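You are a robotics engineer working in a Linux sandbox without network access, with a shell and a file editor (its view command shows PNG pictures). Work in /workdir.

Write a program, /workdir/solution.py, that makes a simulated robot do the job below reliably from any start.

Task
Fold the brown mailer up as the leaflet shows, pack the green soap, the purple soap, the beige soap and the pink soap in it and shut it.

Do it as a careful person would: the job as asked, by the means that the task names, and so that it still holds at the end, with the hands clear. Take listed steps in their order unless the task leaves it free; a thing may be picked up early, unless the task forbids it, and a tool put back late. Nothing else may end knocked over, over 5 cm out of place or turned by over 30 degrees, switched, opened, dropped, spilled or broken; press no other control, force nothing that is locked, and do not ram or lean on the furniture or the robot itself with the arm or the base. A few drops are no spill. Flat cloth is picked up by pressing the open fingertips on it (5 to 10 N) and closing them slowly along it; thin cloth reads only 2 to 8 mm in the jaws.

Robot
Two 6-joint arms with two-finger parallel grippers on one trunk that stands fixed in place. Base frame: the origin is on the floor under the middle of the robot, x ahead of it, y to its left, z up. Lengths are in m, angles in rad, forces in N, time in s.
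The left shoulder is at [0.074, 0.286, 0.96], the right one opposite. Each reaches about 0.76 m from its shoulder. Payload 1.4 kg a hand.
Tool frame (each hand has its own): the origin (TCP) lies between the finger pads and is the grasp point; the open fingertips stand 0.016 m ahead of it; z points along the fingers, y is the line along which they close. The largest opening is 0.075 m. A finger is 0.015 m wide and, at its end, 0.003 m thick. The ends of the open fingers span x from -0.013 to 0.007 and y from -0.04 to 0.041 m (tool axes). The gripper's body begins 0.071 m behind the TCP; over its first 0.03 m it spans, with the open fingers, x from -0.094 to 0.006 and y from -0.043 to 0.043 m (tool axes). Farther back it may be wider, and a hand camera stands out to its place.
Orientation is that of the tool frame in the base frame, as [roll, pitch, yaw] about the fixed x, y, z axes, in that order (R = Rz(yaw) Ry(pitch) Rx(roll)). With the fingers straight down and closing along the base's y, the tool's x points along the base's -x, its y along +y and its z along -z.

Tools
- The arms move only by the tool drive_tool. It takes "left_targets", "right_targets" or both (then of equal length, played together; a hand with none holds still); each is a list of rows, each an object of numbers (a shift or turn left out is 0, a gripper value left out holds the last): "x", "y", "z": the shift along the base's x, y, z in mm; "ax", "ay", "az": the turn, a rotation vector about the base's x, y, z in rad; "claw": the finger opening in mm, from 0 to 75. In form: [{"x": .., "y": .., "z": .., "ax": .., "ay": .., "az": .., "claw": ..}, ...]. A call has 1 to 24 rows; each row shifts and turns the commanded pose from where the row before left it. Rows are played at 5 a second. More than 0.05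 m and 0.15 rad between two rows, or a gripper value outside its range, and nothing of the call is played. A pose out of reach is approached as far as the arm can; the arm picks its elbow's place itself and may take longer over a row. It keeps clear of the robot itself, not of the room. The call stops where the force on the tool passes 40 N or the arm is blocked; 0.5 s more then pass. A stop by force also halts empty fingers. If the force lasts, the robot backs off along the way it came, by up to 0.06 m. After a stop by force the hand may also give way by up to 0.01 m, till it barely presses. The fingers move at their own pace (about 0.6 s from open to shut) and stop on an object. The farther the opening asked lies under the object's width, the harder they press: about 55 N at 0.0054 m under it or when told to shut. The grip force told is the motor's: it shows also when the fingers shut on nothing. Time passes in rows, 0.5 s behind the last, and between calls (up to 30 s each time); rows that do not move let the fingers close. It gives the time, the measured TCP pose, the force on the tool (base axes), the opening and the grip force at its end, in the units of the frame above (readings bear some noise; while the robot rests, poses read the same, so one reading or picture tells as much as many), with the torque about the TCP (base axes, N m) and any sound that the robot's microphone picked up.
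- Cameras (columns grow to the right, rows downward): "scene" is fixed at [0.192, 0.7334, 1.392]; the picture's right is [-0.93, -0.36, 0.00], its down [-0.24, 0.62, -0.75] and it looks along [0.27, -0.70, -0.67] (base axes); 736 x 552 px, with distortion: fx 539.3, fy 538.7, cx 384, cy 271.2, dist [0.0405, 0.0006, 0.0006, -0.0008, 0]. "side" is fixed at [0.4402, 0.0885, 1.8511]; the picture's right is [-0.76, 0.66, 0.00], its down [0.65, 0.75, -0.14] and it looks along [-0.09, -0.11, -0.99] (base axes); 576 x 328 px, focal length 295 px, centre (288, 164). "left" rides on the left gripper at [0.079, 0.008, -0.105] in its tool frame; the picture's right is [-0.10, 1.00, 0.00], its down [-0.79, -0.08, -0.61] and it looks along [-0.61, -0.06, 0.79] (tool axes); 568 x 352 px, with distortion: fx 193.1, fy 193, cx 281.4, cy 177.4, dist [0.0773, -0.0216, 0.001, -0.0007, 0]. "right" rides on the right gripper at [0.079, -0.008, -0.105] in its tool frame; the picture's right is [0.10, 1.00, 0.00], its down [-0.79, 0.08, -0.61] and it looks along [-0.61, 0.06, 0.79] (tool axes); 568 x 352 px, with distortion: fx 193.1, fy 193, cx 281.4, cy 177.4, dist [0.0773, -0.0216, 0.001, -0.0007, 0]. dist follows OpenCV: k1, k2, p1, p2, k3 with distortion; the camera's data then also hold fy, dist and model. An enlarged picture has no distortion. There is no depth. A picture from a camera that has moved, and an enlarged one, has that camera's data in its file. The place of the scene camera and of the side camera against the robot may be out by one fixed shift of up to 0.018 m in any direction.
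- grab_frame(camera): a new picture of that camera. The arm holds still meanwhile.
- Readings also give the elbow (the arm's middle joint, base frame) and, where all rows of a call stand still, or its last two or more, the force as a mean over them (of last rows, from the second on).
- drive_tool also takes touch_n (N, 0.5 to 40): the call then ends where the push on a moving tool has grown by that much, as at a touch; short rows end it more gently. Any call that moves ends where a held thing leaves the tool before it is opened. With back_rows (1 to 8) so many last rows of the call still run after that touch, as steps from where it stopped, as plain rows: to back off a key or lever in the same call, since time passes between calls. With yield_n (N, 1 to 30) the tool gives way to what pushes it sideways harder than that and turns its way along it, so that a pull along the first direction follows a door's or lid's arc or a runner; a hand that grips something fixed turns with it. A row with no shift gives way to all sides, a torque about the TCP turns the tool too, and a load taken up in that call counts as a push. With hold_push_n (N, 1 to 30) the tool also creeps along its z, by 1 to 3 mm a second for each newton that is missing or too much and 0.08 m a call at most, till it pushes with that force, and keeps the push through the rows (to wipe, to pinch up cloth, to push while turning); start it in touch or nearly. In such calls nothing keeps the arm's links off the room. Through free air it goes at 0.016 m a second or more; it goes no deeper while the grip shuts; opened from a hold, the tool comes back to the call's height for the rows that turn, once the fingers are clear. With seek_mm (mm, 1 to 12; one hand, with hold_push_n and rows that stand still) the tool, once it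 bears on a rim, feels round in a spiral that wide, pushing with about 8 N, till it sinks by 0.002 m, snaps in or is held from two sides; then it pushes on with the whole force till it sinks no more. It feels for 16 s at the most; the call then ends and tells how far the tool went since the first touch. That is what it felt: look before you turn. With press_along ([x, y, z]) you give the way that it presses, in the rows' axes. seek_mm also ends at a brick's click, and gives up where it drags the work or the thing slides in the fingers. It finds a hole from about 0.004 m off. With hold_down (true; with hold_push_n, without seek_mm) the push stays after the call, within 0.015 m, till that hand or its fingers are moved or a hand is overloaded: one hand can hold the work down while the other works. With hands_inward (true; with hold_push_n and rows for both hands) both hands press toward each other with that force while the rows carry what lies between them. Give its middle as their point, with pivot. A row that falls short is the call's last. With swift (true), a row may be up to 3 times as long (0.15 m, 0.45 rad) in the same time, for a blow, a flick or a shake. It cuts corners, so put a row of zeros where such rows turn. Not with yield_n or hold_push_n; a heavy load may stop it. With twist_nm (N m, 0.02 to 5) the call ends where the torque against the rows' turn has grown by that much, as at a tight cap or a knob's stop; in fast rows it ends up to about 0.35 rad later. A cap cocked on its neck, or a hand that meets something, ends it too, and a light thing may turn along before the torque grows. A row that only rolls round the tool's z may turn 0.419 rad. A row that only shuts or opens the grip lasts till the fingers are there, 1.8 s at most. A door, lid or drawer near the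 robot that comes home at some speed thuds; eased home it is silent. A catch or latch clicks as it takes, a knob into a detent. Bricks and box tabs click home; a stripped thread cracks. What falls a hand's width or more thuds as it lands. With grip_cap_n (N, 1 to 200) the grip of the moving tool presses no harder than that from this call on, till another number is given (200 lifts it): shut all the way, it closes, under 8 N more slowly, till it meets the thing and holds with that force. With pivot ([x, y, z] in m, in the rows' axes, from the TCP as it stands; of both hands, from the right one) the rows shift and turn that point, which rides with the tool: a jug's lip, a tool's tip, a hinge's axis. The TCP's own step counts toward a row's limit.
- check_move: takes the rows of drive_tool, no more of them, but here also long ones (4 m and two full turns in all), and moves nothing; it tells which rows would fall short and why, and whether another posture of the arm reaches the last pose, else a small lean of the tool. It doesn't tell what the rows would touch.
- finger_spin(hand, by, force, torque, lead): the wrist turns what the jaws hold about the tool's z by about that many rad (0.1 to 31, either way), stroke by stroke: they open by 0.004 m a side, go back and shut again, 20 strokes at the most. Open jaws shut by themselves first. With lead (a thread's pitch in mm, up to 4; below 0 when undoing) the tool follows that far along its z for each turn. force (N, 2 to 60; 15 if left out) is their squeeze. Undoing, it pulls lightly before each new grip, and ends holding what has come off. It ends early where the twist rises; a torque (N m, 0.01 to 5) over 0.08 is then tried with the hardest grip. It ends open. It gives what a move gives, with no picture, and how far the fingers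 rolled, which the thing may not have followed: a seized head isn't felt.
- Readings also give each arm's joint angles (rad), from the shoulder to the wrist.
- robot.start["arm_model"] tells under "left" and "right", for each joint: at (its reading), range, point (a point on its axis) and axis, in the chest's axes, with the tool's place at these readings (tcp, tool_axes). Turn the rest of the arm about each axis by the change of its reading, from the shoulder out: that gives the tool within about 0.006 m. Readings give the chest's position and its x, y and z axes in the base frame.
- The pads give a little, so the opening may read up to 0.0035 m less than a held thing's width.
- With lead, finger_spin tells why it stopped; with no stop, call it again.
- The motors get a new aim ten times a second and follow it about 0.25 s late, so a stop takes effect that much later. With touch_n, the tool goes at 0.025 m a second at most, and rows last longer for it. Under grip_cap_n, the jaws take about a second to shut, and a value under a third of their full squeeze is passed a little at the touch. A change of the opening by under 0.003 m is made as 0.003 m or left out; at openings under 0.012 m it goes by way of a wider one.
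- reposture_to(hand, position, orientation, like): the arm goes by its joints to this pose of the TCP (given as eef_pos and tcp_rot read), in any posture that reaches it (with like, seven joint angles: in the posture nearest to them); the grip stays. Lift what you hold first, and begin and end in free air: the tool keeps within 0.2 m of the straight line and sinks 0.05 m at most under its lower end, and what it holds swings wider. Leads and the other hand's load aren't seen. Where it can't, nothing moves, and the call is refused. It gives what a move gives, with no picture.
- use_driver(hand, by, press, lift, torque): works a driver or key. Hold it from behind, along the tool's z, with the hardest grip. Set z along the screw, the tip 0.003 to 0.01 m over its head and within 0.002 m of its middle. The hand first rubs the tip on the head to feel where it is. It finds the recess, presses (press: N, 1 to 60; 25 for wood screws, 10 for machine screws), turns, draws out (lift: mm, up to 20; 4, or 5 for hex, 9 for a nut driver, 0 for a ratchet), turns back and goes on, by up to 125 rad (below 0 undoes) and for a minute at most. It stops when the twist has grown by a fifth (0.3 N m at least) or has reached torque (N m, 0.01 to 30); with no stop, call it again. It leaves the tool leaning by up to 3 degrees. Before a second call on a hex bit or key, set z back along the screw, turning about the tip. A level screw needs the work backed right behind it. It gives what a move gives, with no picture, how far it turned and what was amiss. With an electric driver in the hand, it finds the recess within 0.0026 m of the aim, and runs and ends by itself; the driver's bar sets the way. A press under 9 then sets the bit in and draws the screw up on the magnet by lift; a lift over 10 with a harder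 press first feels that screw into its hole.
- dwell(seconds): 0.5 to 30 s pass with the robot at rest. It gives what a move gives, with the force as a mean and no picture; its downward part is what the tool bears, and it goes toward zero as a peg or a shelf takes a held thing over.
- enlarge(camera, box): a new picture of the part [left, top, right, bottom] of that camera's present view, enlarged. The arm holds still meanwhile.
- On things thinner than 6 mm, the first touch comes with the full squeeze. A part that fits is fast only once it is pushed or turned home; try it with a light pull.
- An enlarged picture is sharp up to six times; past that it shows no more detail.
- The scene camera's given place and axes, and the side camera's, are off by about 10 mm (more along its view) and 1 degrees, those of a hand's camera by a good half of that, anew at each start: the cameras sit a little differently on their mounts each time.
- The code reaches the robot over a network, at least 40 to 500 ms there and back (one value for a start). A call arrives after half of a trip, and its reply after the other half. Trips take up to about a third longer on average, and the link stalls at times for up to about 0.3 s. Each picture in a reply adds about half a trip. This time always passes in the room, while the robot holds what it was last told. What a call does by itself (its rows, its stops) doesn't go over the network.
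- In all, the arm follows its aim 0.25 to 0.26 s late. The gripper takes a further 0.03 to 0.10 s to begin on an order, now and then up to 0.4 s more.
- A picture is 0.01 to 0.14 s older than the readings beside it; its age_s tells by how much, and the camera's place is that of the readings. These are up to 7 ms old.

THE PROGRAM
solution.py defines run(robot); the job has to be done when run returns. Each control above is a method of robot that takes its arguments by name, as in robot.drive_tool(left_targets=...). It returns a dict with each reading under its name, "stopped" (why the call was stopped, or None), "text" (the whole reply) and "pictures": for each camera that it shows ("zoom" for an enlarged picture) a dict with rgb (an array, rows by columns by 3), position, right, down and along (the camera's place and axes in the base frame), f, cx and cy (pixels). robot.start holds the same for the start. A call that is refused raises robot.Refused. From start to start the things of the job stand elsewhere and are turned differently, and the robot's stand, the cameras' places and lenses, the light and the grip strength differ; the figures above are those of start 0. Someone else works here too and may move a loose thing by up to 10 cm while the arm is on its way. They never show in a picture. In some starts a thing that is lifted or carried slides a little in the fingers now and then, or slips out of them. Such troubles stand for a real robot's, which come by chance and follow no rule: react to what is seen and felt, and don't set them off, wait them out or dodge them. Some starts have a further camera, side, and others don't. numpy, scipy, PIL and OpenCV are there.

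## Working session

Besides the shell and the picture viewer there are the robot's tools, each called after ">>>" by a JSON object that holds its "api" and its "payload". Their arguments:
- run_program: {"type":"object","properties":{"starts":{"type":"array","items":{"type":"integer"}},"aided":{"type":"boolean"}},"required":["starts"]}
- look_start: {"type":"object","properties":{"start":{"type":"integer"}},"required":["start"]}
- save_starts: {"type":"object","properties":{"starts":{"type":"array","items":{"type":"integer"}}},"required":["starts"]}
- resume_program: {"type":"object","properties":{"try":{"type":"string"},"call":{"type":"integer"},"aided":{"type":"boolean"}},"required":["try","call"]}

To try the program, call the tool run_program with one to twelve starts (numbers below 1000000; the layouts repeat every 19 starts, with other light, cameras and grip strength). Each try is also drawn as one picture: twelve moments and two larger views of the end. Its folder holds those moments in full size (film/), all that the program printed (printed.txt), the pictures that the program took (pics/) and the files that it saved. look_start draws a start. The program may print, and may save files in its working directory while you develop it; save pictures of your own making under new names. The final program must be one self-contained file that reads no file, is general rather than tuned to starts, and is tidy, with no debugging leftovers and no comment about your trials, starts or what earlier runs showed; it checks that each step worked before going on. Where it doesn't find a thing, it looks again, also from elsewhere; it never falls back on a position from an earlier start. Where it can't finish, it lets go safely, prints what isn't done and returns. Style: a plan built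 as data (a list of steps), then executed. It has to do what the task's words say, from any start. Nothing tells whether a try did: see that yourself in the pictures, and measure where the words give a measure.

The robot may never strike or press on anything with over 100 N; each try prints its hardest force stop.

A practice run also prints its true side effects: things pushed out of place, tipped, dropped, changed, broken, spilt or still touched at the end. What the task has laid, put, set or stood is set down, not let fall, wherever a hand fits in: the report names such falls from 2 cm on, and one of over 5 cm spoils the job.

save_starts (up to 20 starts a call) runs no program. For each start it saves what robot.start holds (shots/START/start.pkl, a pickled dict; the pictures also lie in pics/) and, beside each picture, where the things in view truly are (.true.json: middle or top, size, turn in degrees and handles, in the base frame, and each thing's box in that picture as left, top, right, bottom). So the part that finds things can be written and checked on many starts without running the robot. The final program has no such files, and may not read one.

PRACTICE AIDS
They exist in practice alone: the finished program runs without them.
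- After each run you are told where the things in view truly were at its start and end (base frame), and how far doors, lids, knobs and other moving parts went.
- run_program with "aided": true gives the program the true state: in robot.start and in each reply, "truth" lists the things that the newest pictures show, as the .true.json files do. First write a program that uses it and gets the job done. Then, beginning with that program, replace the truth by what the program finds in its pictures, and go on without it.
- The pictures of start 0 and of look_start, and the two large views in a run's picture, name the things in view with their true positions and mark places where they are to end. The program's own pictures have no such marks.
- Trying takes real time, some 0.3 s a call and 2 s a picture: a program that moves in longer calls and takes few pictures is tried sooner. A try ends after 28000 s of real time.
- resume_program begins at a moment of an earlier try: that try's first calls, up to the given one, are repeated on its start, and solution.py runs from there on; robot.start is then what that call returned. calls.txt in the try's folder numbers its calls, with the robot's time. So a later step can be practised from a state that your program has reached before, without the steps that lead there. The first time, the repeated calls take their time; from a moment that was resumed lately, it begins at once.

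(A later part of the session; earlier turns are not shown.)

```bash
cd /workdir; wc -l dev/*.py; cat dev/build.py; cat dev/kin.py; cat dev/cam.py
```

```text
   174 dev/arm.py
   242 dev/bench.py
   106 dev/blank.py
   134 dev/body.py
    13 dev/build.py
    63 dev/cam.py
   105 dev/debug.py
    41 dev/e0.py
    46 dev/e1.py
    39 dev/e2.py
    32 dev/e3.py
     9 dev/ed.py
    42 dev/fake.py
   159 dev/kin.py
    14 dev/lib.py
    11 dev/mont.py
     6 dev/pics.py
    10 dev/plot.py
    40 dev/show.py
   406 dev/skills.py
   246 dev/track.py
  1938 total
import sys,glob,pickle,base64,zlib,ast,os
# build.py exp.py [run step|cNNN]
mods=os.environ.get('MODS','kin cam blank body arm track bench skills').split()
src=''.join(open(f'/workdir/dev/{m}.py').read() for m in mods)+open('/workdir/dev/debug.py').read()+'\n'+open(sys.argv[1]).read()
st=''
if len(sys.argv)>2:
    d=sorted(glob.glob(f'/workdir/runs/{sys.argv[2]}*'))[0]
    if sys.argv[3][0]=='c':
        n=int(sys.argv[3][1:]); s=pickle.load(open(glob.glob(f'{d}/c{n:04d}_*.pkl')[0],'rb'))['state']; s.update(calls=n,step=0); s.setdefault('bench',pickle.load(open(sorted(glob.glob(d+'/state*.pkl'))[-1],'rb'))['bench']); raw=pickle.dumps(s)
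    else: raw=open(f'{d}/state{int(sys.argv[3]):02d}.pkl','rb').read()
    st=base64.b64encode(zlib.compress(raw)).decode()
    print('resume',os.path.basename(d),'call',pickle.loads(raw)['calls'])
src+=f'\nSTATE={st!r}\n'; ast.parse(src); open('/workdir/solution.py','w').write(src)
import functools
from typing import Callable, NamedTuple

import cv2
import numpy as np
from scipy import ndimage
from scipy.optimize import least_squares
from scipy.sparse.csgraph import dijkstra
from scipy.spatial import ConvexHull, cKDTree
from scipy.spatial.transform import Rotation as Rot

MM, DEG = 0.001, np.pi / 180
TABLE = 0.74
HANDS = ("left", "right")
OTHER = {"left": "right", "right": "left"}
EX, EY, EZ = np.eye(3)


class Trouble(Exception):
    """A step can't be done as things stand."""


# ---------------------------------------------------------------- geometry

def rot(vector):
    return Rot.from_rotvec(vector).as_matrix()


def rotvec(matrix):
    return Rot.from_matrix(matrix).as_rotvec()


def norm(v):
    return np.linalg.norm(v, axis=-1)


def unit(v):
    v = np.asarray(v, float)
    return v / np.maximum(norm(v), 1e-12)[..., None]


def wrapped(angle, period=2 * np.pi):
    return (angle + period / 2) % period - period / 2


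def frame(R=np.eye(3), p=(0, 0, 0)):
    R, p = np.asarray(R), np.asarray(p)
    T = np.zeros(np.broadcast_shapes(R.shape[:-2], p.shape[:-1]) + (4, 4))
    T[..., :3, :3], T[..., :3, 3], T[..., 3, 3] = R, p, 1
    return T


def turned(R, v):
    return (R @ np.asarray(v, float)[..., None])[..., 0]


def inv(T):
    back = np.swapaxes(T[..., :3, :3], -1, -2)
    return frame(back, -turned(back, T[..., :3, 3]))


def apply(T, points):
    """The points (one, or rows of them) moved by each of the motions T."""
    points = np.asarray(points, T.dtype)
    shift = T[..., :3, 3] if points.ndim == 1 else T[..., None, :3, 3]
    return points @ np.swapaxes(T[..., :3, :3], -1, -2) + shift


def about(point, axis, angle):
    """The motion that turns by angle about the line through point along axis."""
    R = rot(np.asarray(axis, float) * angle)
    return frame(R, point - R @ point)


def shifted(T, d):
    return frame(T[..., :3, :3], T[..., :3, 3] + d)


def blend(A, B, t):
    return frame(rot(t * rotvec(B[:3, :3] @ A[:3, :3].T)) @ A[:3, :3], A[:3, 3] + t * (B[:3, 3] - A[:3, 3]))


def axes(z, x):
    """Tool axes with the fingers along z and the camera side as near to x as can be."""
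    z = unit(z)
    x = unit(np.asarray(x, float) - np.dot(x, z) * z)
    return np.column_stack([x, np.cross(z, x), z])


def on_table(x, y, yaw, z=TABLE + MM):
    return frame(rot(EZ * yaw), (x, y, z))


def yaw_of(T):
    return np.arctan2(T[1, 0], T[0, 0])


# ---------------------------------------------------------------- the arms

SHOULDER = {"left": np.array([0.06, 0.3, 0.96]), "right": np.array([0.06, -0.3, 0.96])}
UPPER, FORE, FORE_BEND = 0.264, np.hypot(0.245, 0.06), np.arctan2(0.06, 0.245)
LIMITS = np.array([[-2.58, 2.58], [-1.536, 2.059], [0.035, 3.054], [-1.536, 1.536], [-1.536, 1.536], [-2.059, 2.059]])
TIP = np.array([0, 0, 0.016])


def joints(hand, T):
    """Joint angles (elbow up) for tool poses T; out of reach, the elbow is straight."""
    x, z = T[..., :3, 0], T[..., :3, 2]
    w = T[..., :3, 3] - 0.044 * x - 0.1663 * z - SHOULDER[hand]
    q1 = np.arctan2(w[..., 1], w[..., 0])
    c, s = np.cos(q1), np.sin(q1)
    zr, zt = z[..., 0] * c + z[..., 1] * s, z[..., 1] * c - z[..., 0] * s
    xr, xt = x[..., 0] * c + x[..., 1] * s, x[..., 1] * c - x[..., 0] * s
    pitch, q5 = np.arctan2(-zr, -z[..., 2]), np.arcsin(np.clip(zt, -1, 1))
    r = np.hypot(w[..., 0], w[..., 1]) + 0.074 * np.sin(pitch) - 0.02
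    h = w[..., 2] + 0.074 * np.cos(pitch)
    bend = np.arccos(np.clip((r * r + h * h - UPPER ** 2 - FORE ** 2) / (2 * UPPER * FORE), -1, 1))
    q2 = np.arctan2(r, h) - np.arctan2(FORE * np.sin(bend), UPPER + FORE * np.cos(bend))
    q3 = bend + FORE_BEND
    q6 = np.arctan2(xt / np.maximum(np.cos(q5), 1e-9), x[..., 2] * np.sin(pitch) - xr * np.cos(pitch))
    return np.stack([q1, q2, q3, pitch + np.pi - q2 - q3, q5, q6], -1)


def leeway(q):
    """The least angle by which a joint stays off its stop, or the elbow off being stretched."""
    return np.minimum(np.minimum(q - LIMITS[:, 0], LIMITS[:, 1] - q).min(-1), 0.5 * (q[..., 2] - FORE_BEND - 0.25))


def chain(hand, q):
    """Tool poses for joint angles q, with a point on each joint's axis and those axes."""
    a1, a2, a3, a4, a5, a6 = np.moveaxis(np.asarray(q)[..., None], -2, 0)
    out, side = np.cos(a1) * EX + np.sin(a1) * EY, np.cos(a1) * EY - np.sin(a1) * EX

    def way(angle):
        return np.sin(angle) * out + np.cos(angle) * EZ
    p1 = SHOULDER[hand] + 0 * out
    p2 = p1 + 0.02 * out
    p3 = p2 + UPPER * way(a2)
    p4 = p3 + FORE * way(a2 + a3 - FORE_BEND)
    down, ahead = way(a2 + a3 + a4), way(a2 + a3 + a4 - np.pi / 2)
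    p5 = p4 + 0.074 * down
    z, y = np.cos(a5) * down + np.sin(a5) * side, np.cos(a5) * side - np.sin(a5) * down
    x, y = np.sin(a6) * y - np.cos(a6) * ahead, np.cos(a6) * y + np.sin(a6) * ahead
    T = frame(np.stack([x, y, z], -1), p5 + 0.044 * x + 0.1663 * z)
    return T, np.stack([p1, p2, p3, p4, p5, p5], -2), np.stack([EZ + 0 * out, side, side, side, ahead, z], -2)


def torques(hand, q, force):
    """The joint torques with which the fingertips push with this force."""
    T, points, ways = chain(hand, q)
    return turned(np.cross(ways, apply(T, TIP)[..., None, :] - points), force)


def weight(hand, q):
    """The torques that the arm's own weight puts on its joints."""
    T, p, ways = chain(hand, q)
    parts = [((p[1] + p[2]) / 2, 1.4, 2), ((p[2] + p[3]) / 2, 1.0, 3), (p[3], 0.4, 3), (p[4], 0.35, 4),
             (apply(T, [-0.035, 0, -0.1]), 0.8, 6)]
    return sum((np.cross(at - p, -9.81 * mass * EZ) * ways).sum(1) * (np.arange(6) < borne_by) for at, mass, borne_by in parts)


# ---------------------------------------------------------------- pictures

class View:
    """A picture with its lens and the pose (camera to base) that came with it."""

    def __init__(self, picture):
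        self.rgb = np.asarray(picture["rgb"])[..., :3].astype(np.float32)
        self.size = np.array(self.rgb.shape[1::-1])
        self.focal = np.array([picture["f"], picture.get("fy", picture["f"])])
        self.centre = np.array([picture["cx"], picture["cy"]])
        self.dist = np.asarray(picture.get("dist", np.zeros(5)), float)
        turn = Rot.from_matrix(np.column_stack([picture[k] for k in ("right", "down", "along")])).as_matrix()
        self.pose = frame(turn, picture["position"])

    def pixels(self, p):
        """Pixels of points given in the camera's axes; those that it can't see land far outside."""
        k1, k2, p1, p2, k3 = self.dist
        depth = np.maximum(p[..., 2], 1e-4)
        x, y = p[..., 0] / depth, p[..., 1] / depth
        r2 = np.minimum(x * x + y * y, 3.2)
        gain = 1 + r2 * (k1 + r2 * (k2 + r2 * k3))
        u = x * gain + 2 * p1 * x * y + p2 * (r2 + 2 * x * x)
        v = y * gain + 2 * p2 * x * y + p1 * (r2 + 2 * y * y)
        return np.clip(np.stack([u, v], -1), -20, 20) * self.focal + self.centre

    def project(self, points, pose=None):
        return self.pixels(apply(inv(self.pose if pose is None else pose), points))

    def rays(self, uv):
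        """Directions in the camera's axes through these pixels."""
        K = np.array([[self.focal[0], 0, self.centre[0]], [0, self.focal[1], self.centre[1]], [0, 0, 1]])
        xy = cv2.undistortPoints(np.asarray(uv, float).reshape(-1, 1, 2), K, self.dist)[:, 0]
        return np.column_stack([xy, np.ones(len(xy))])

    def on_level(self, uv, z):
        """Where the rays through these pixels meet the level plane at height z."""
        ways = self.rays(uv) @ self.pose[:3, :3].T
        return self.pose[:3, 3] + ways * ((z - self.pose[2, 3]) / np.minimum(ways[:, 2:], -1e-6))

    def holds(self, uv, border=2):
        return np.all((uv >= border) & (uv <= self.size - 1 - border), -1)


def sample(image, uv):
    uv = np.atleast_2d(uv).astype(np.float32)
    grid = uv if uv.ndim == 3 else uv[None]
    out = cv2.remap(image, grid[..., 0], grid[..., 1], cv2.INTER_LINEAR, borderMode=cv2.BORDER_REPLICATE)
    return out if uv.ndim == 3 else out[0]


def nudge(T, d):
    """T shifted by d[:3] and turned by d[3:] in its own axes."""
    return T @ frame(rot(d[3:6]), d[:3])


def peak(score, steps):
    """For each row of score, the place of its highest value between the steps, and that value."""
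    i = np.clip(score.argmax(1), 1, score.shape[1] - 2)
    a, b, c = (np.take_along_axis(score, (i + k)[:, None], 1)[:, 0] for k in (-1, 0, 1))
    part = np.clip(0.5 * (a - c) / np.minimum(a - 2 * b + c, -1e-9), -1, 1)
    return steps[i] + part * (steps[1] - steps[0]), b
```

```bash
cd /workdir; cat dev/blank.py; cat dev/body.py
```

```text
# ---------------------------------------------------------------- the mailer

HALF_CARD = 1 * MM
SIDES = {"right": 1, "left": -1}
ENDS = {"back": 1, "front": -1}
SLOT = [(79.1, 17.8), (83.3, 17.8), (83.3, 41.5), (79.1, 41.5)]


def mirrored(half):
    """A panel's outline from its half at x > 0."""
    return half + [(-x, y) for x, y in half[::-1]]


def cut_panels():
    """The flat blank in mm, x to its right, y to its lid: name -> (parent, crease point, outward way, outline)."""
    arc = np.linspace(0, np.pi / 2, 6)
    notch = [(11 * np.cos(a), -108.3 + 11 * np.sin(a)) for a in arc[:-1]]
    corner = [(49.8 + 23 * np.cos(a), 241.6 + 23 * np.sin(a)) for a in arc]
    panels = {
        "base": (None, None, None, mirrored([(87.1, -56.2), (87.1, 56.2)])),
        "front wall": ("base", (0, -56.2), (0, -1), mirrored([(84, -56.2), (84, -108.3)] + notch)),
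        "back wall": ("base", (0, 56.2), (0, 1), mirrored([(84, 56.2), (84, 108.3)])),
        "lid": ("back wall", (0, 108.3), (0, 1), mirrored([(76.8, 108.3), (76.8, 217.6)])),
        "tuck flap": ("lid", (0, 217.6), (0, 1), mirrored([(72.8, 217.6)] + corner)),
    }
    ear = [(84, 58.8), (132, 58.8), (136, 62.8), (136, 90.8), (112, 104.8), (84, 106.3)]
    wing = [(76.8, 110.8), (84, 112.3), (91, 115.7), (98, 122.1), (105.8, 131.5), (113.7, 144.4), (120.7, 157.3),
            (120.7, 196.8), (76.8, 212.1)]
    inner = [(145.5, 53.6), (195.3, 50.5), (195.3, 40.5), (197.7, 38.5), (197.7, 21), (195.3, 19)]
    for side, s in SIDES.items():
        def add(name, parent, half, both=False, end=1):
            points = half + [(x, -y) for x, y in half[::-1]] if both else half
            panels[f"{side} {name}"] = (parent, (s * half[0][0], 0), (s, 0), [(s * x, end * y) for x, y in points])
        for end, e in ENDS.items():
            add(f"{end} ear", f"{end} wall", ear, end=e)
        add("outer wall", "base", [(87.1, 57), (139.5, 57)], True)
        add("wall top", f"{side} outer wall", [(139.5, 54), (145.5, 53.6)], True)
        add("inner wall", f"{side} wall top", inner, True)
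        add("wing", "lid", wing)
    return panels


class Blank:
    """The blank's shape: its panels and creases, with points on the panels' rims and faces."""

    def __init__(self):
        panels = cut_panels()
        self.names = list(panels)
        self.index = {name: i for i, name in enumerate(self.names)}
        self.parent = [self.index.get(p[0], -2) for p in panels.values()]
        self.crease = np.array([[*(p[1] or (0, 0)), 0] for p in panels.values()]) * MM
        self.outward = np.array([[*(p[2] or (1, 0)), 0] for p in panels.values()], float)
        self.axis = np.cross(self.outward, EZ)
        self.carries = np.eye(len(panels), dtype=bool)
        for i, parent in list(enumerate(self.parent))[1:]:
            self.carries[:, i] |= self.carries[:, parent]
        self.outline = [np.array([[x, y, 0] for x, y in p[3]]) * MM for p in panels.values()]
        slots = [np.array([[s * x, e * y, 0] for x, y in SLOT]) * MM for s in (1, -1) for e in (1, -1)]
        self.map = np.full((1200, 1200), -1, np.int16)
        rim = []
        for i, outline in list(enumerate(self.outline)) + [(-1, slot) for slot in slots]:
            cv2.fillPoly(self.map, [np.round((outline[:, :2] * 2000 + 600) * 16).astype(np.int32)], i, shift=4)
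            after = np.roll(outline, -1, 0)
            turn = np.sign(np.cross(outline, after)[:, 2].sum() * (i + 0.5))
            for a, b in zip(outline, after):
                count = int(norm(b - a) / (4 * MM) + 0.3)
                rim += [(a + (k + 0.5) / count * (b - a), np.cross(unit(b - a), EZ) * turn, max(i, 0)) for k in range(count)]
        self.points, self.normals, self.owner = map(np.array, zip(*rim))
        self.beyond = self.panel_at(self.points + self.normals * 0.9 * MM)
        self.at_root = self.beyond == np.take(self.parent, self.owner)
        self.hinged = np.bincount(self.owner, self.at_root) * 4 * MM
        rims = [np.vstack([np.linspace(a, b, 1 + int(norm(b - a) / 0.02), endpoint=False) for a, b in zip(outline, np.roll(outline, -1, 0))])
                for outline in self.outline]
        self.rim, self.rim_ends = np.vstack(rims), np.cumsum([len(rim) for rim in rims])[:-1]
        self.rim_owner = np.repeat(np.arange(len(rims)), [len(rim) for rim in rims])
        grid = np.stack(np.meshgrid(np.arange(-200, 201, 8), np.arange(-108, 270, 8), [0]), -1).reshape(-1, 3) * MM
        self.face = grid[self.panel_at(grid) >= 0]
        self.skin = np.vstack([self.points, self.face])
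        self.skin_owner = np.r_[self.owner, self.panel_at(self.face)]

    def panel_at(self, flat):
        cell = np.clip(np.round(flat[..., :2] * 2000 + 600), 0, 1199).astype(int)
        return self.map[cell[..., 1], cell[..., 0]]

    def frames(self, pose, angles):
        """For each panel, the motion from the flat drawing to its place."""
        R = rot(self.axis * angles[:, None])
        out = frame(R, self.crease - turned(R, self.crease))
        out[0] = pose
        for i in range(1, len(out)):
            out[i] = out[self.parent[i]] @ out[i]
        return out

    def hinges(self, frames):
        """A point on each crease, and each crease's direction."""
        return turned(frames[:, :3, :3], self.crease) + frames[:, :3, 3], turned(frames[:, :3, :3], self.axis)

    def cloud(self, frames):
        T = frames[self.skin_owner]
        return turned(T[:, :3, :3], self.skin) + T[:, :3, 3]


BLANK = Blank()


# ---------------------------------------------------------------- the room that an arm takes up

GRID_START, GRID_END, CELL = np.array([-140, 0, -250]), np.array([160, 120, 62]), 2
PAD_Z, PAD_THICKNESS = np.array([-48, -12, 19]), np.array([22.5, 7.45, 1.97])
BALL = np.array([[x, y, z] for x in (-1, 0, 1) for y in (-1, 0, 1) for z in (-1, 0, 1) if x or y or z], float)
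LINK_RADIUS = 0.048


class Shape:
    """The hand at one opening (mm), as a grid of distances and as points on its skin."""

    def __init__(self, opening):
        x, y, z = np.ogrid[tuple(slice(a, b, CELL) for a, b in zip(GRID_START, GRID_END))]
        half, deep = opening / 2, (x >= -94) & (x <= 6)
        solid = ((x <= 6) & (x >= -5 - 0.92 * (16 - z)) & (z <= 16) & (z >= -56) & (y >= half - 1)
                 & (y <= half + np.interp(z, PAD_Z, PAD_THICKNESS)))
        solid |= deep & (z >= -80) & (z <= -48) & (y <= half + 33)
        solid |= deep & (z >= -94) & (z <= -70) & (y <= 44)
        solid |= (np.hypot(x + 44, y) <= 30) & (z <= -90) & (z >= -200)
        solid |= (x >= -94) & (x <= 80) & (np.hypot(y, z + 116) <= 18)
        solid |= np.hypot(np.hypot(x - 87, y - 6), z + 120) <= 26
        gap = np.minimum(ndimage.distance_transform_edt(~solid) * CELL, 40) * MM
        wanted = np.clip(np.hypot(np.hypot(x, y - half), z - 16), 20, 80) * 0.1 * MM
        self.gap, self.share = gap.astype(np.float16), (gap / wanted).astype(np.float16)
        self.share[gap >= 40 * MM] = 5
        cells = np.argwhere(solid & ~ndimage.binary_erosion(solid))
        skin = (cells * CELL + GRID_START) * MM
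        skin = np.vstack([skin, skin * [1, -1, 1]])
        self.skin = thinned(skin, 10 * MM)
        self.hull = thinned(skin[ConvexHull(skin).vertices], 4 * MM)
        self.hull_wanted = wanted[tuple(self.cells(self.hull).T)]
        self.behind_tips = self.hull[:, 2] < 0

    @staticmethod
    def cells(points):
        p = points * np.float32(1 / MM / CELL)
        p[..., 1] = np.abs(p[..., 1])
        return np.clip(p + np.float32(0.5 - GRID_START / CELL), 0, (GRID_END - GRID_START) // CELL - 1).astype(np.int16)


@functools.cache
def shape_at(opening):
    return Shape(opening)


def shape(opening):
    return shape_at(4 * round(opening / MM / 4))


def thinned(points, cell):
    return points[np.unique(np.round(points / cell), axis=0, return_index=True)[1]]


def link_balls(hand, q):
    """The middles of balls that cover the arm from its elbow to its wrist."""
    _, p, ways = chain(hand, q)
    elbow, wrist, last = p[..., 2, :], p[..., 3, :], p[..., 4, :]
    along = [elbow + t * (wrist - elbow) for t in np.linspace(0, 1, 6)]
    motor = [wrist + t * (last - wrist) + ahead * ways[..., 4, :] for t, ahead in ((0.3, 0.04), (0.8, 0.06), (1, 0))]
    return np.stack(along + motor, -2)


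def trunk_gap(p):
    bar = np.hypot(np.maximum(p[..., 0] - 0.15, 0), np.maximum(p[..., 2] - 0.855, 0))
    column = np.hypot(p[..., 0] - 0.06, np.abs(p[..., 1]) - 0.3) - 0.065
    return np.minimum(np.minimum(bar, column), p[..., 0] - 0.06)


def clearance(arm, poses, opening, cloud, working=True, floor=TABLE):
    """How clear the arm is of the cloud, the table and the trunk at each pose: in m or, for a working hand,
    as a multiple of a margin that dwindles toward the fingertips."""
    hand = shape(opening)
    grid, wanted, margin = (hand.share, hand.hull_wanted, 8 * MM) if working else (hand.gap, 1, 1)
    hull = apply(poses, hand.hull)
    height = np.where(hand.behind_tips | (not working), hull[..., 2] - floor, 1)
    least = (np.minimum(height, trunk_gap(hull)) / wanted).min(1)
    balls = link_balls(arm.hand, arm.solve(poses))
    links = np.hstack([cKDTree(cloud).query(balls, distance_upper_bound=0.1)[0], trunk_gap(balls[:, -3:]) + 0.01])
    least = np.minimum(least, (links.min(1) - LINK_RADIUS) / margin)
    for i in range(0, len(poses), 64):
        some = poses[i:i + 64]
        middle = some[:, :3, 3].mean(0)
        near = cloud[norm(cloud - middle) < 0.27 + norm(some[:, :3, 3] - middle).max()]
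        cells = hand.cells(apply(inv(some).astype(np.float32), near))
        least[i:i + 64] = np.minimum(least[i:i + 64], grid[cells[..., 0], cells[..., 1], cells[..., 2]].min(1, initial=5))
    return least


def arm_cloud(arm, poses, openings):
    """Points on the arm's skin at these poses."""
    balls = link_balls(arm.hand, arm.solve(poses))[..., None, :] + LINK_RADIUS * unit(BALL)
    hands = [apply(pose, shape(opening).skin) for pose, opening in zip(poses, np.broadcast_to(openings, len(poses)))]
    return thinned(np.vstack([*hands, balls.reshape(-1, 3)]), 10 * MM)


def route(arm, goal, opening, things, other):
    """Poses that take the hand to the goal through free air, found on a lazily checked road map."""
    def between(a, b):
        return np.linspace(a, b, 2 + int(norm((a - b) * reach) / 0.012))

    def gaps(qs):
        at = arm.placed(qs)
        return np.minimum(clearance(arm, at, opening, things, False), 0.7 * clearance(arm, at, opening, other, False, 0))

    reach = np.array([0.45, 0.45, 0.4, 0.26, 0.19, 0.11])
    ends = np.array([arm.solve(arm.aim), arm.solve(goal)])
    at_ends = gaps(ends)
    random = np.random.default_rng(0)
    mixed = np.clip(random.uniform(-0.5, 1.5, (400, 1)) + random.normal(0, 0.15, (400, 6)), 0, 1)
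    poses = arm.placed(ends[0] + mixed * (ends[1] - ends[0]))
    nodes = arm.solve(shifted(poses, (random.normal(0, 0.06, (400, 3)) + 0.1 * EZ) * random.uniform(0.2, 1.4, (400, 1))))
    nodes = nodes[leeway(nodes) > 0.05]
    nodes = np.vstack([ends, nodes[gaps(nodes) > 0.022][:120]])
    cost = norm((nodes[:, None] - nodes) * reach) + 0.03
    checked = set()
    for _ in range(400):
        far, came = dijkstra(cost, indices=1, return_predecessors=True)
        if far[0] > 50:
            break
        way = [0]
        while way[-1] != 1:
            way.append(came[way[-1]])
        for a, b in (leg for leg in zip(way, way[1:]) if leg not in checked):
            qs = between(nodes[a], nodes[b])
            allowed = (0.8 * at_ends - MM + 0.08 * norm((qs[:, None] - ends) * reach)).min(1)
            if np.any(gaps(qs) < np.minimum(allowed, 0.022)):
                cost[a, b] = cost[b, a] = 100
                break
            checked.add((a, b))
        else:
            return list(arm.placed(np.vstack([between(nodes[a], nodes[b])[1:] for a, b in zip(way, way[1:])])))
    raise Trouble(f"no free way for the {arm.hand} hand")
```

```bash
cd /workdir; cat dev/arm.py
```

```text
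# ---------------------------------------------------------------- soft joints

STIFFNESS = np.array([80, 80, 80, 10, 10, 10.0])
FRICTION_LAG = np.array([7, 19, 18, 21, 15, 14]) * 1e-3
FLEX = np.array([0.2, 0.6, 0.6, 4.6, 2.7, 0.8]) * 1e-3
PLAY = np.array([3.1, 1.6, 1.1, 0.8, 1.5, 0.7]) * 1e-3
STAND, ZEROS, LEFTOVER, ERRORS = slice(0, 5), slice(5, 11), slice(11, 17), 17
ERROR_MEAN = np.r_[0, 0, 0, 0, -20, 0, 3, 5, -5, -4, -4, np.zeros(6)] * 1e-3
ERROR_SPREAD = np.r_[8, 4, 4, 5, 8, 8, 12, 10, 50, 20, 40, 0.8, 0.8, 0.8, 5, 5, 5] * 1e-3
TOOL_SHIFT = frame(p=(-0.5 * MM, 0, -1.4 * MM))
ROW = ("x", "y", "z", "ax", "ay", "az", "claw")
MOUNTS = {"left": frame(rot([-0.495, -0.548, 1.601]), (0.079, 0.008, -0.1045)),
          "right": frame(rot([-0.533, -0.485, 1.415]), (0.079, -0.008, -0.1045))}


class Arm:
    """One arm: what it reads, what it was told, and where its hand truly is by the errors found so far."""

    def __init__(self, hand, reply):
        self.hand, self.errors, self.mount, self.card_tint = hand, ERROR_MEAN.copy(), MOUNTS[hand], None
        self.read(reply)
        self.told_mount = inv(self.reading) @ View(reply["pictures"][hand]).pose
        self.order, self.way, self.force = self.q, np.zeros(6), np.zeros(3)
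        self.lag = {1: FRICTION_LAG.copy(), -1: FRICTION_LAG.copy()}
        self.claw, self.aim, self.holds, self.anchor = self.opening, self.pose(), None, None

    def read(self, reply):
        self.opening = reply[self.hand + "_gripper_width"]
        self.reads(frame(Rot.from_euler("xyz", reply[self.hand + "_tcp_rot"]).as_matrix(), reply[self.hand + "_eef_pos"]))

    def reads(self, pose):
        self.reading, self.q = pose, joints(self.hand, pose)

    def stand(self, errors):
        return shifted(about(SHOULDER[self.hand], [*errors[3:5], 0], 1), errors[:3])

    def placed(self, q, errors=None):
        """True hand poses for joint readings, without the give under load."""
        errors = self.errors if errors is None else errors
        return self.stand(errors) @ chain(self.hand, q + errors[ZEROS])[0] @ nudge(TOOL_SHIFT, errors[LEFTOVER])

    def solve(self, poses):
        nominal = inv(self.stand(self.errors)) @ poses @ inv(nudge(TOOL_SHIFT, self.errors[LEFTOVER]))
        return joints(self.hand, nominal) - self.errors[ZEROS]

    def give(self, q, order):
        load = weight(self.hand, q) - (order - q) * STIFFNESS
        return FLEX * load + PLAY * np.tanh(load / (STIFFNESS * 0.003))

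    def pose(self, errors=None):
        return self.placed(self.q + self.give(self.q, self.order), errors)

    def lags(self, way):
        return np.where(way > 0, self.lag[1], self.lag[-1]) * way

    def spring(self, q, force):
        return torques(self.hand, q, force) / STIFFNESS

    def strained(self, poses, forces):
        """Where the hand is told to go, for it to push with these forces at these poses."""
        q = self.solve(poses)
        return self.placed(q + self.spring(q, forces))

    def orders(self, poses, forces):
        """Joint orders that lead through the poses with these pushes, ahead of the joints' friction."""
        held, out = self.q, []
        for goal, force in zip(self.solve(np.array(poses)), forces):
            spring = self.spring(goal, force)
            goal = goal - self.give(goal, goal + spring + self.lags(self.way))
            self.way = np.where(np.abs(goal - held) > 0.002, np.sign(goal - held), self.way)
            held = np.where((goal - held) * self.way > 0, goal, held)
            out.append(goal + spring + self.lags(self.way))
        self.aim, self.force = poses[-1], forces[-1]
        return out

    def correction(self):
        """An order that takes the hand the rest of the way to its aim."""
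        goal = self.solve(self.aim) - self.give(self.q, self.order)
        short, spring = goal - self.q, self.spring(self.q, self.force)
        spent = self.order - self.q - spring
        moving = np.abs(short) > 0.0012 * np.array([1, 1, 1, 1.5, 2, 4])
        self.way = np.where(moving, np.sign(short), self.way)
        lag = np.where(spent * self.way > 0.7 * FRICTION_LAG, spent, self.lags(self.way))
        return np.where(moving, goal + lag, self.q + 0.7 * spent) + spring

    def learn_lags(self, before):
        """Take the friction of the joints that have just moved through free air from how far they trail."""
        trail = np.clip((self.order - self.q) * self.way, 0.3 * FRICTION_LAG, 2.5 * FRICTION_LAG)
        for way, lag in self.lag.items():
            lag += np.where((self.way == way) & ((self.q - before) * way > 0.03), 0.5 * (trail - lag), 0)

    def miss(self):
        return apply(self.pose(), TIP) - apply(self.aim, TIP)

    def gave(self):
        """How far a holding hand has been pushed aside."""
        return (apply(self.reading, TIP) - self.anchor) * [1, 1, 0] if self.holds else np.zeros(3)

    def effort(self):
        """The push at the fingertips that the motors' effort stands for, friction included."""
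        lever = self.spring(self.q, np.eye(3)).T
        return np.linalg.lstsq(lever / FRICTION_LAG[:, None], (self.order - self.q) / FRICTION_LAG, rcond=None)[0]


class Driver:
    """Moves the arms through the robot's tools."""

    def __init__(self, robot):
        self.robot, self.heard = robot, []
        self.arms = {hand: Arm(hand, robot.start) for hand in HANDS}

    def other(self, arm):
        return self.arms[OTHER[arm.hand]]

    def shoot(self, arm):
        view = View(self.call("grab_frame", camera=arm.hand)["pictures"][arm.hand])
        arm.reads(view.pose @ inv(arm.told_mount))
        return view

    def call(self, tool, **arguments):
        reply = getattr(self.robot, tool)(**arguments)
        self.heard += str(reply.get("heard", "")).replace(",", " ").split()
        for arm in self.arms.values():
            if arm.hand + "_eef_pos" in reply:
                arm.read(reply)
        return reply

    def restart(self, arm):
        """Make the arm's order known again, where it stands."""
        here = arm.reading
        self.call("reposture_to", hand=arm.hand, position=here[:3, 3].tolist(),
                  orientation=Rot.from_matrix(here[:3, :3]).as_euler("xyz").tolist())
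        arm.order, arm.force, arm.holds = joints(arm.hand, here), np.zeros(3), None
        arm.aim = arm.pose()

    def play(self, arm, orders, claws, **options):
        """Play a list of joint orders, each with its opening."""
        poses = chain(arm.hand, np.array([arm.order, *orders]))[0]
        steps = np.hstack([np.diff(poses[:, :3, 3], axis=0) / MM, rotvec(poses[1:, :3, :3] @ inv(poses[:-1])[:, :3, :3])])
        parts = 1 + np.maximum(norm(steps[:, :3]) / 49, norm(steps[:, 3:]) / 0.148).astype(int)
        table = np.column_stack([steps / parts[:, None], np.clip(np.broadcast_to(claws, len(orders)) / MM, 0, 75)])
        rows = [dict(zip(ROW, row)) for row in np.repeat(table, parts, 0).tolist()]
        arm.order, arm.claw = orders[-1], table[-1, -1] * MM
        for i in range(0, len(rows), 24):
            reply = self.call("drive_tool", **{arm.hand + "_targets": rows[i:i + 24]}, **options)
            if reply["stopped"] or "out of reach" in reply["text"]:
                for each in self.arms.values():
                    self.restart(each)
                raise Trouble(reply["stopped"] or "the arm fell short")

    def move(self, arm, poses, force=(0, 0, 0), pace=0.012, settle=0, within=MM, claws=None, **options):
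        """Lead the hand through the poses, pace m a row, with its push and opening at the end or at each pose."""
        poses = [arm.aim] + list(np.reshape(poses, (-1, 4, 4)))
        forces = np.vstack([arm.force, np.broadcast_to(force, (len(poses) - 1, 3))])
        claws = np.r_[arm.claw, np.broadcast_to(arm.claw if claws is None else claws, len(poses) - 1)]
        rows = [max(norm(b[:3, 3] - a[:3, 3]) / pace, norm(rotvec(b[:3, :3] @ a[:3, :3].T)) / min(8 * pace, 0.13), 1e-3)
                for a, b in zip(poses, poses[1:])]
        clock = np.r_[0, np.cumsum(np.max([rows, norm(np.diff(forces, axis=0)) / 8, np.abs(np.diff(claws)) / pace], 0))]
        at = np.interp(np.r_[np.linspace(0, clock[-1], int(clock[-1]) + 2)[1:], clock[-1]], clock, np.arange(len(poses)))
        legs = np.minimum(at.astype(int), len(poses) - 2)
        forces = forces[legs] + (at - legs)[:, None] * (forces[legs + 1] - forces[legs])
        orders = arm.orders([blend(poses[i], poses[i + 1], t - i) for i, t in zip(legs, at)], forces)
        self.play(arm, orders, np.interp(at, np.arange(len(poses)), claws), **options)
        self.settle(arm, settle, within)

    def settle(self, arm, times, within=MM):
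        for _ in range(times):
            if norm(arm.miss()) > within:
                self.play(arm, [arm.correction()] * 2, arm.claw)

    def set_claw(self, arm, opening, **options):
        self.play(arm, [arm.order] * 3, opening, **options)
```

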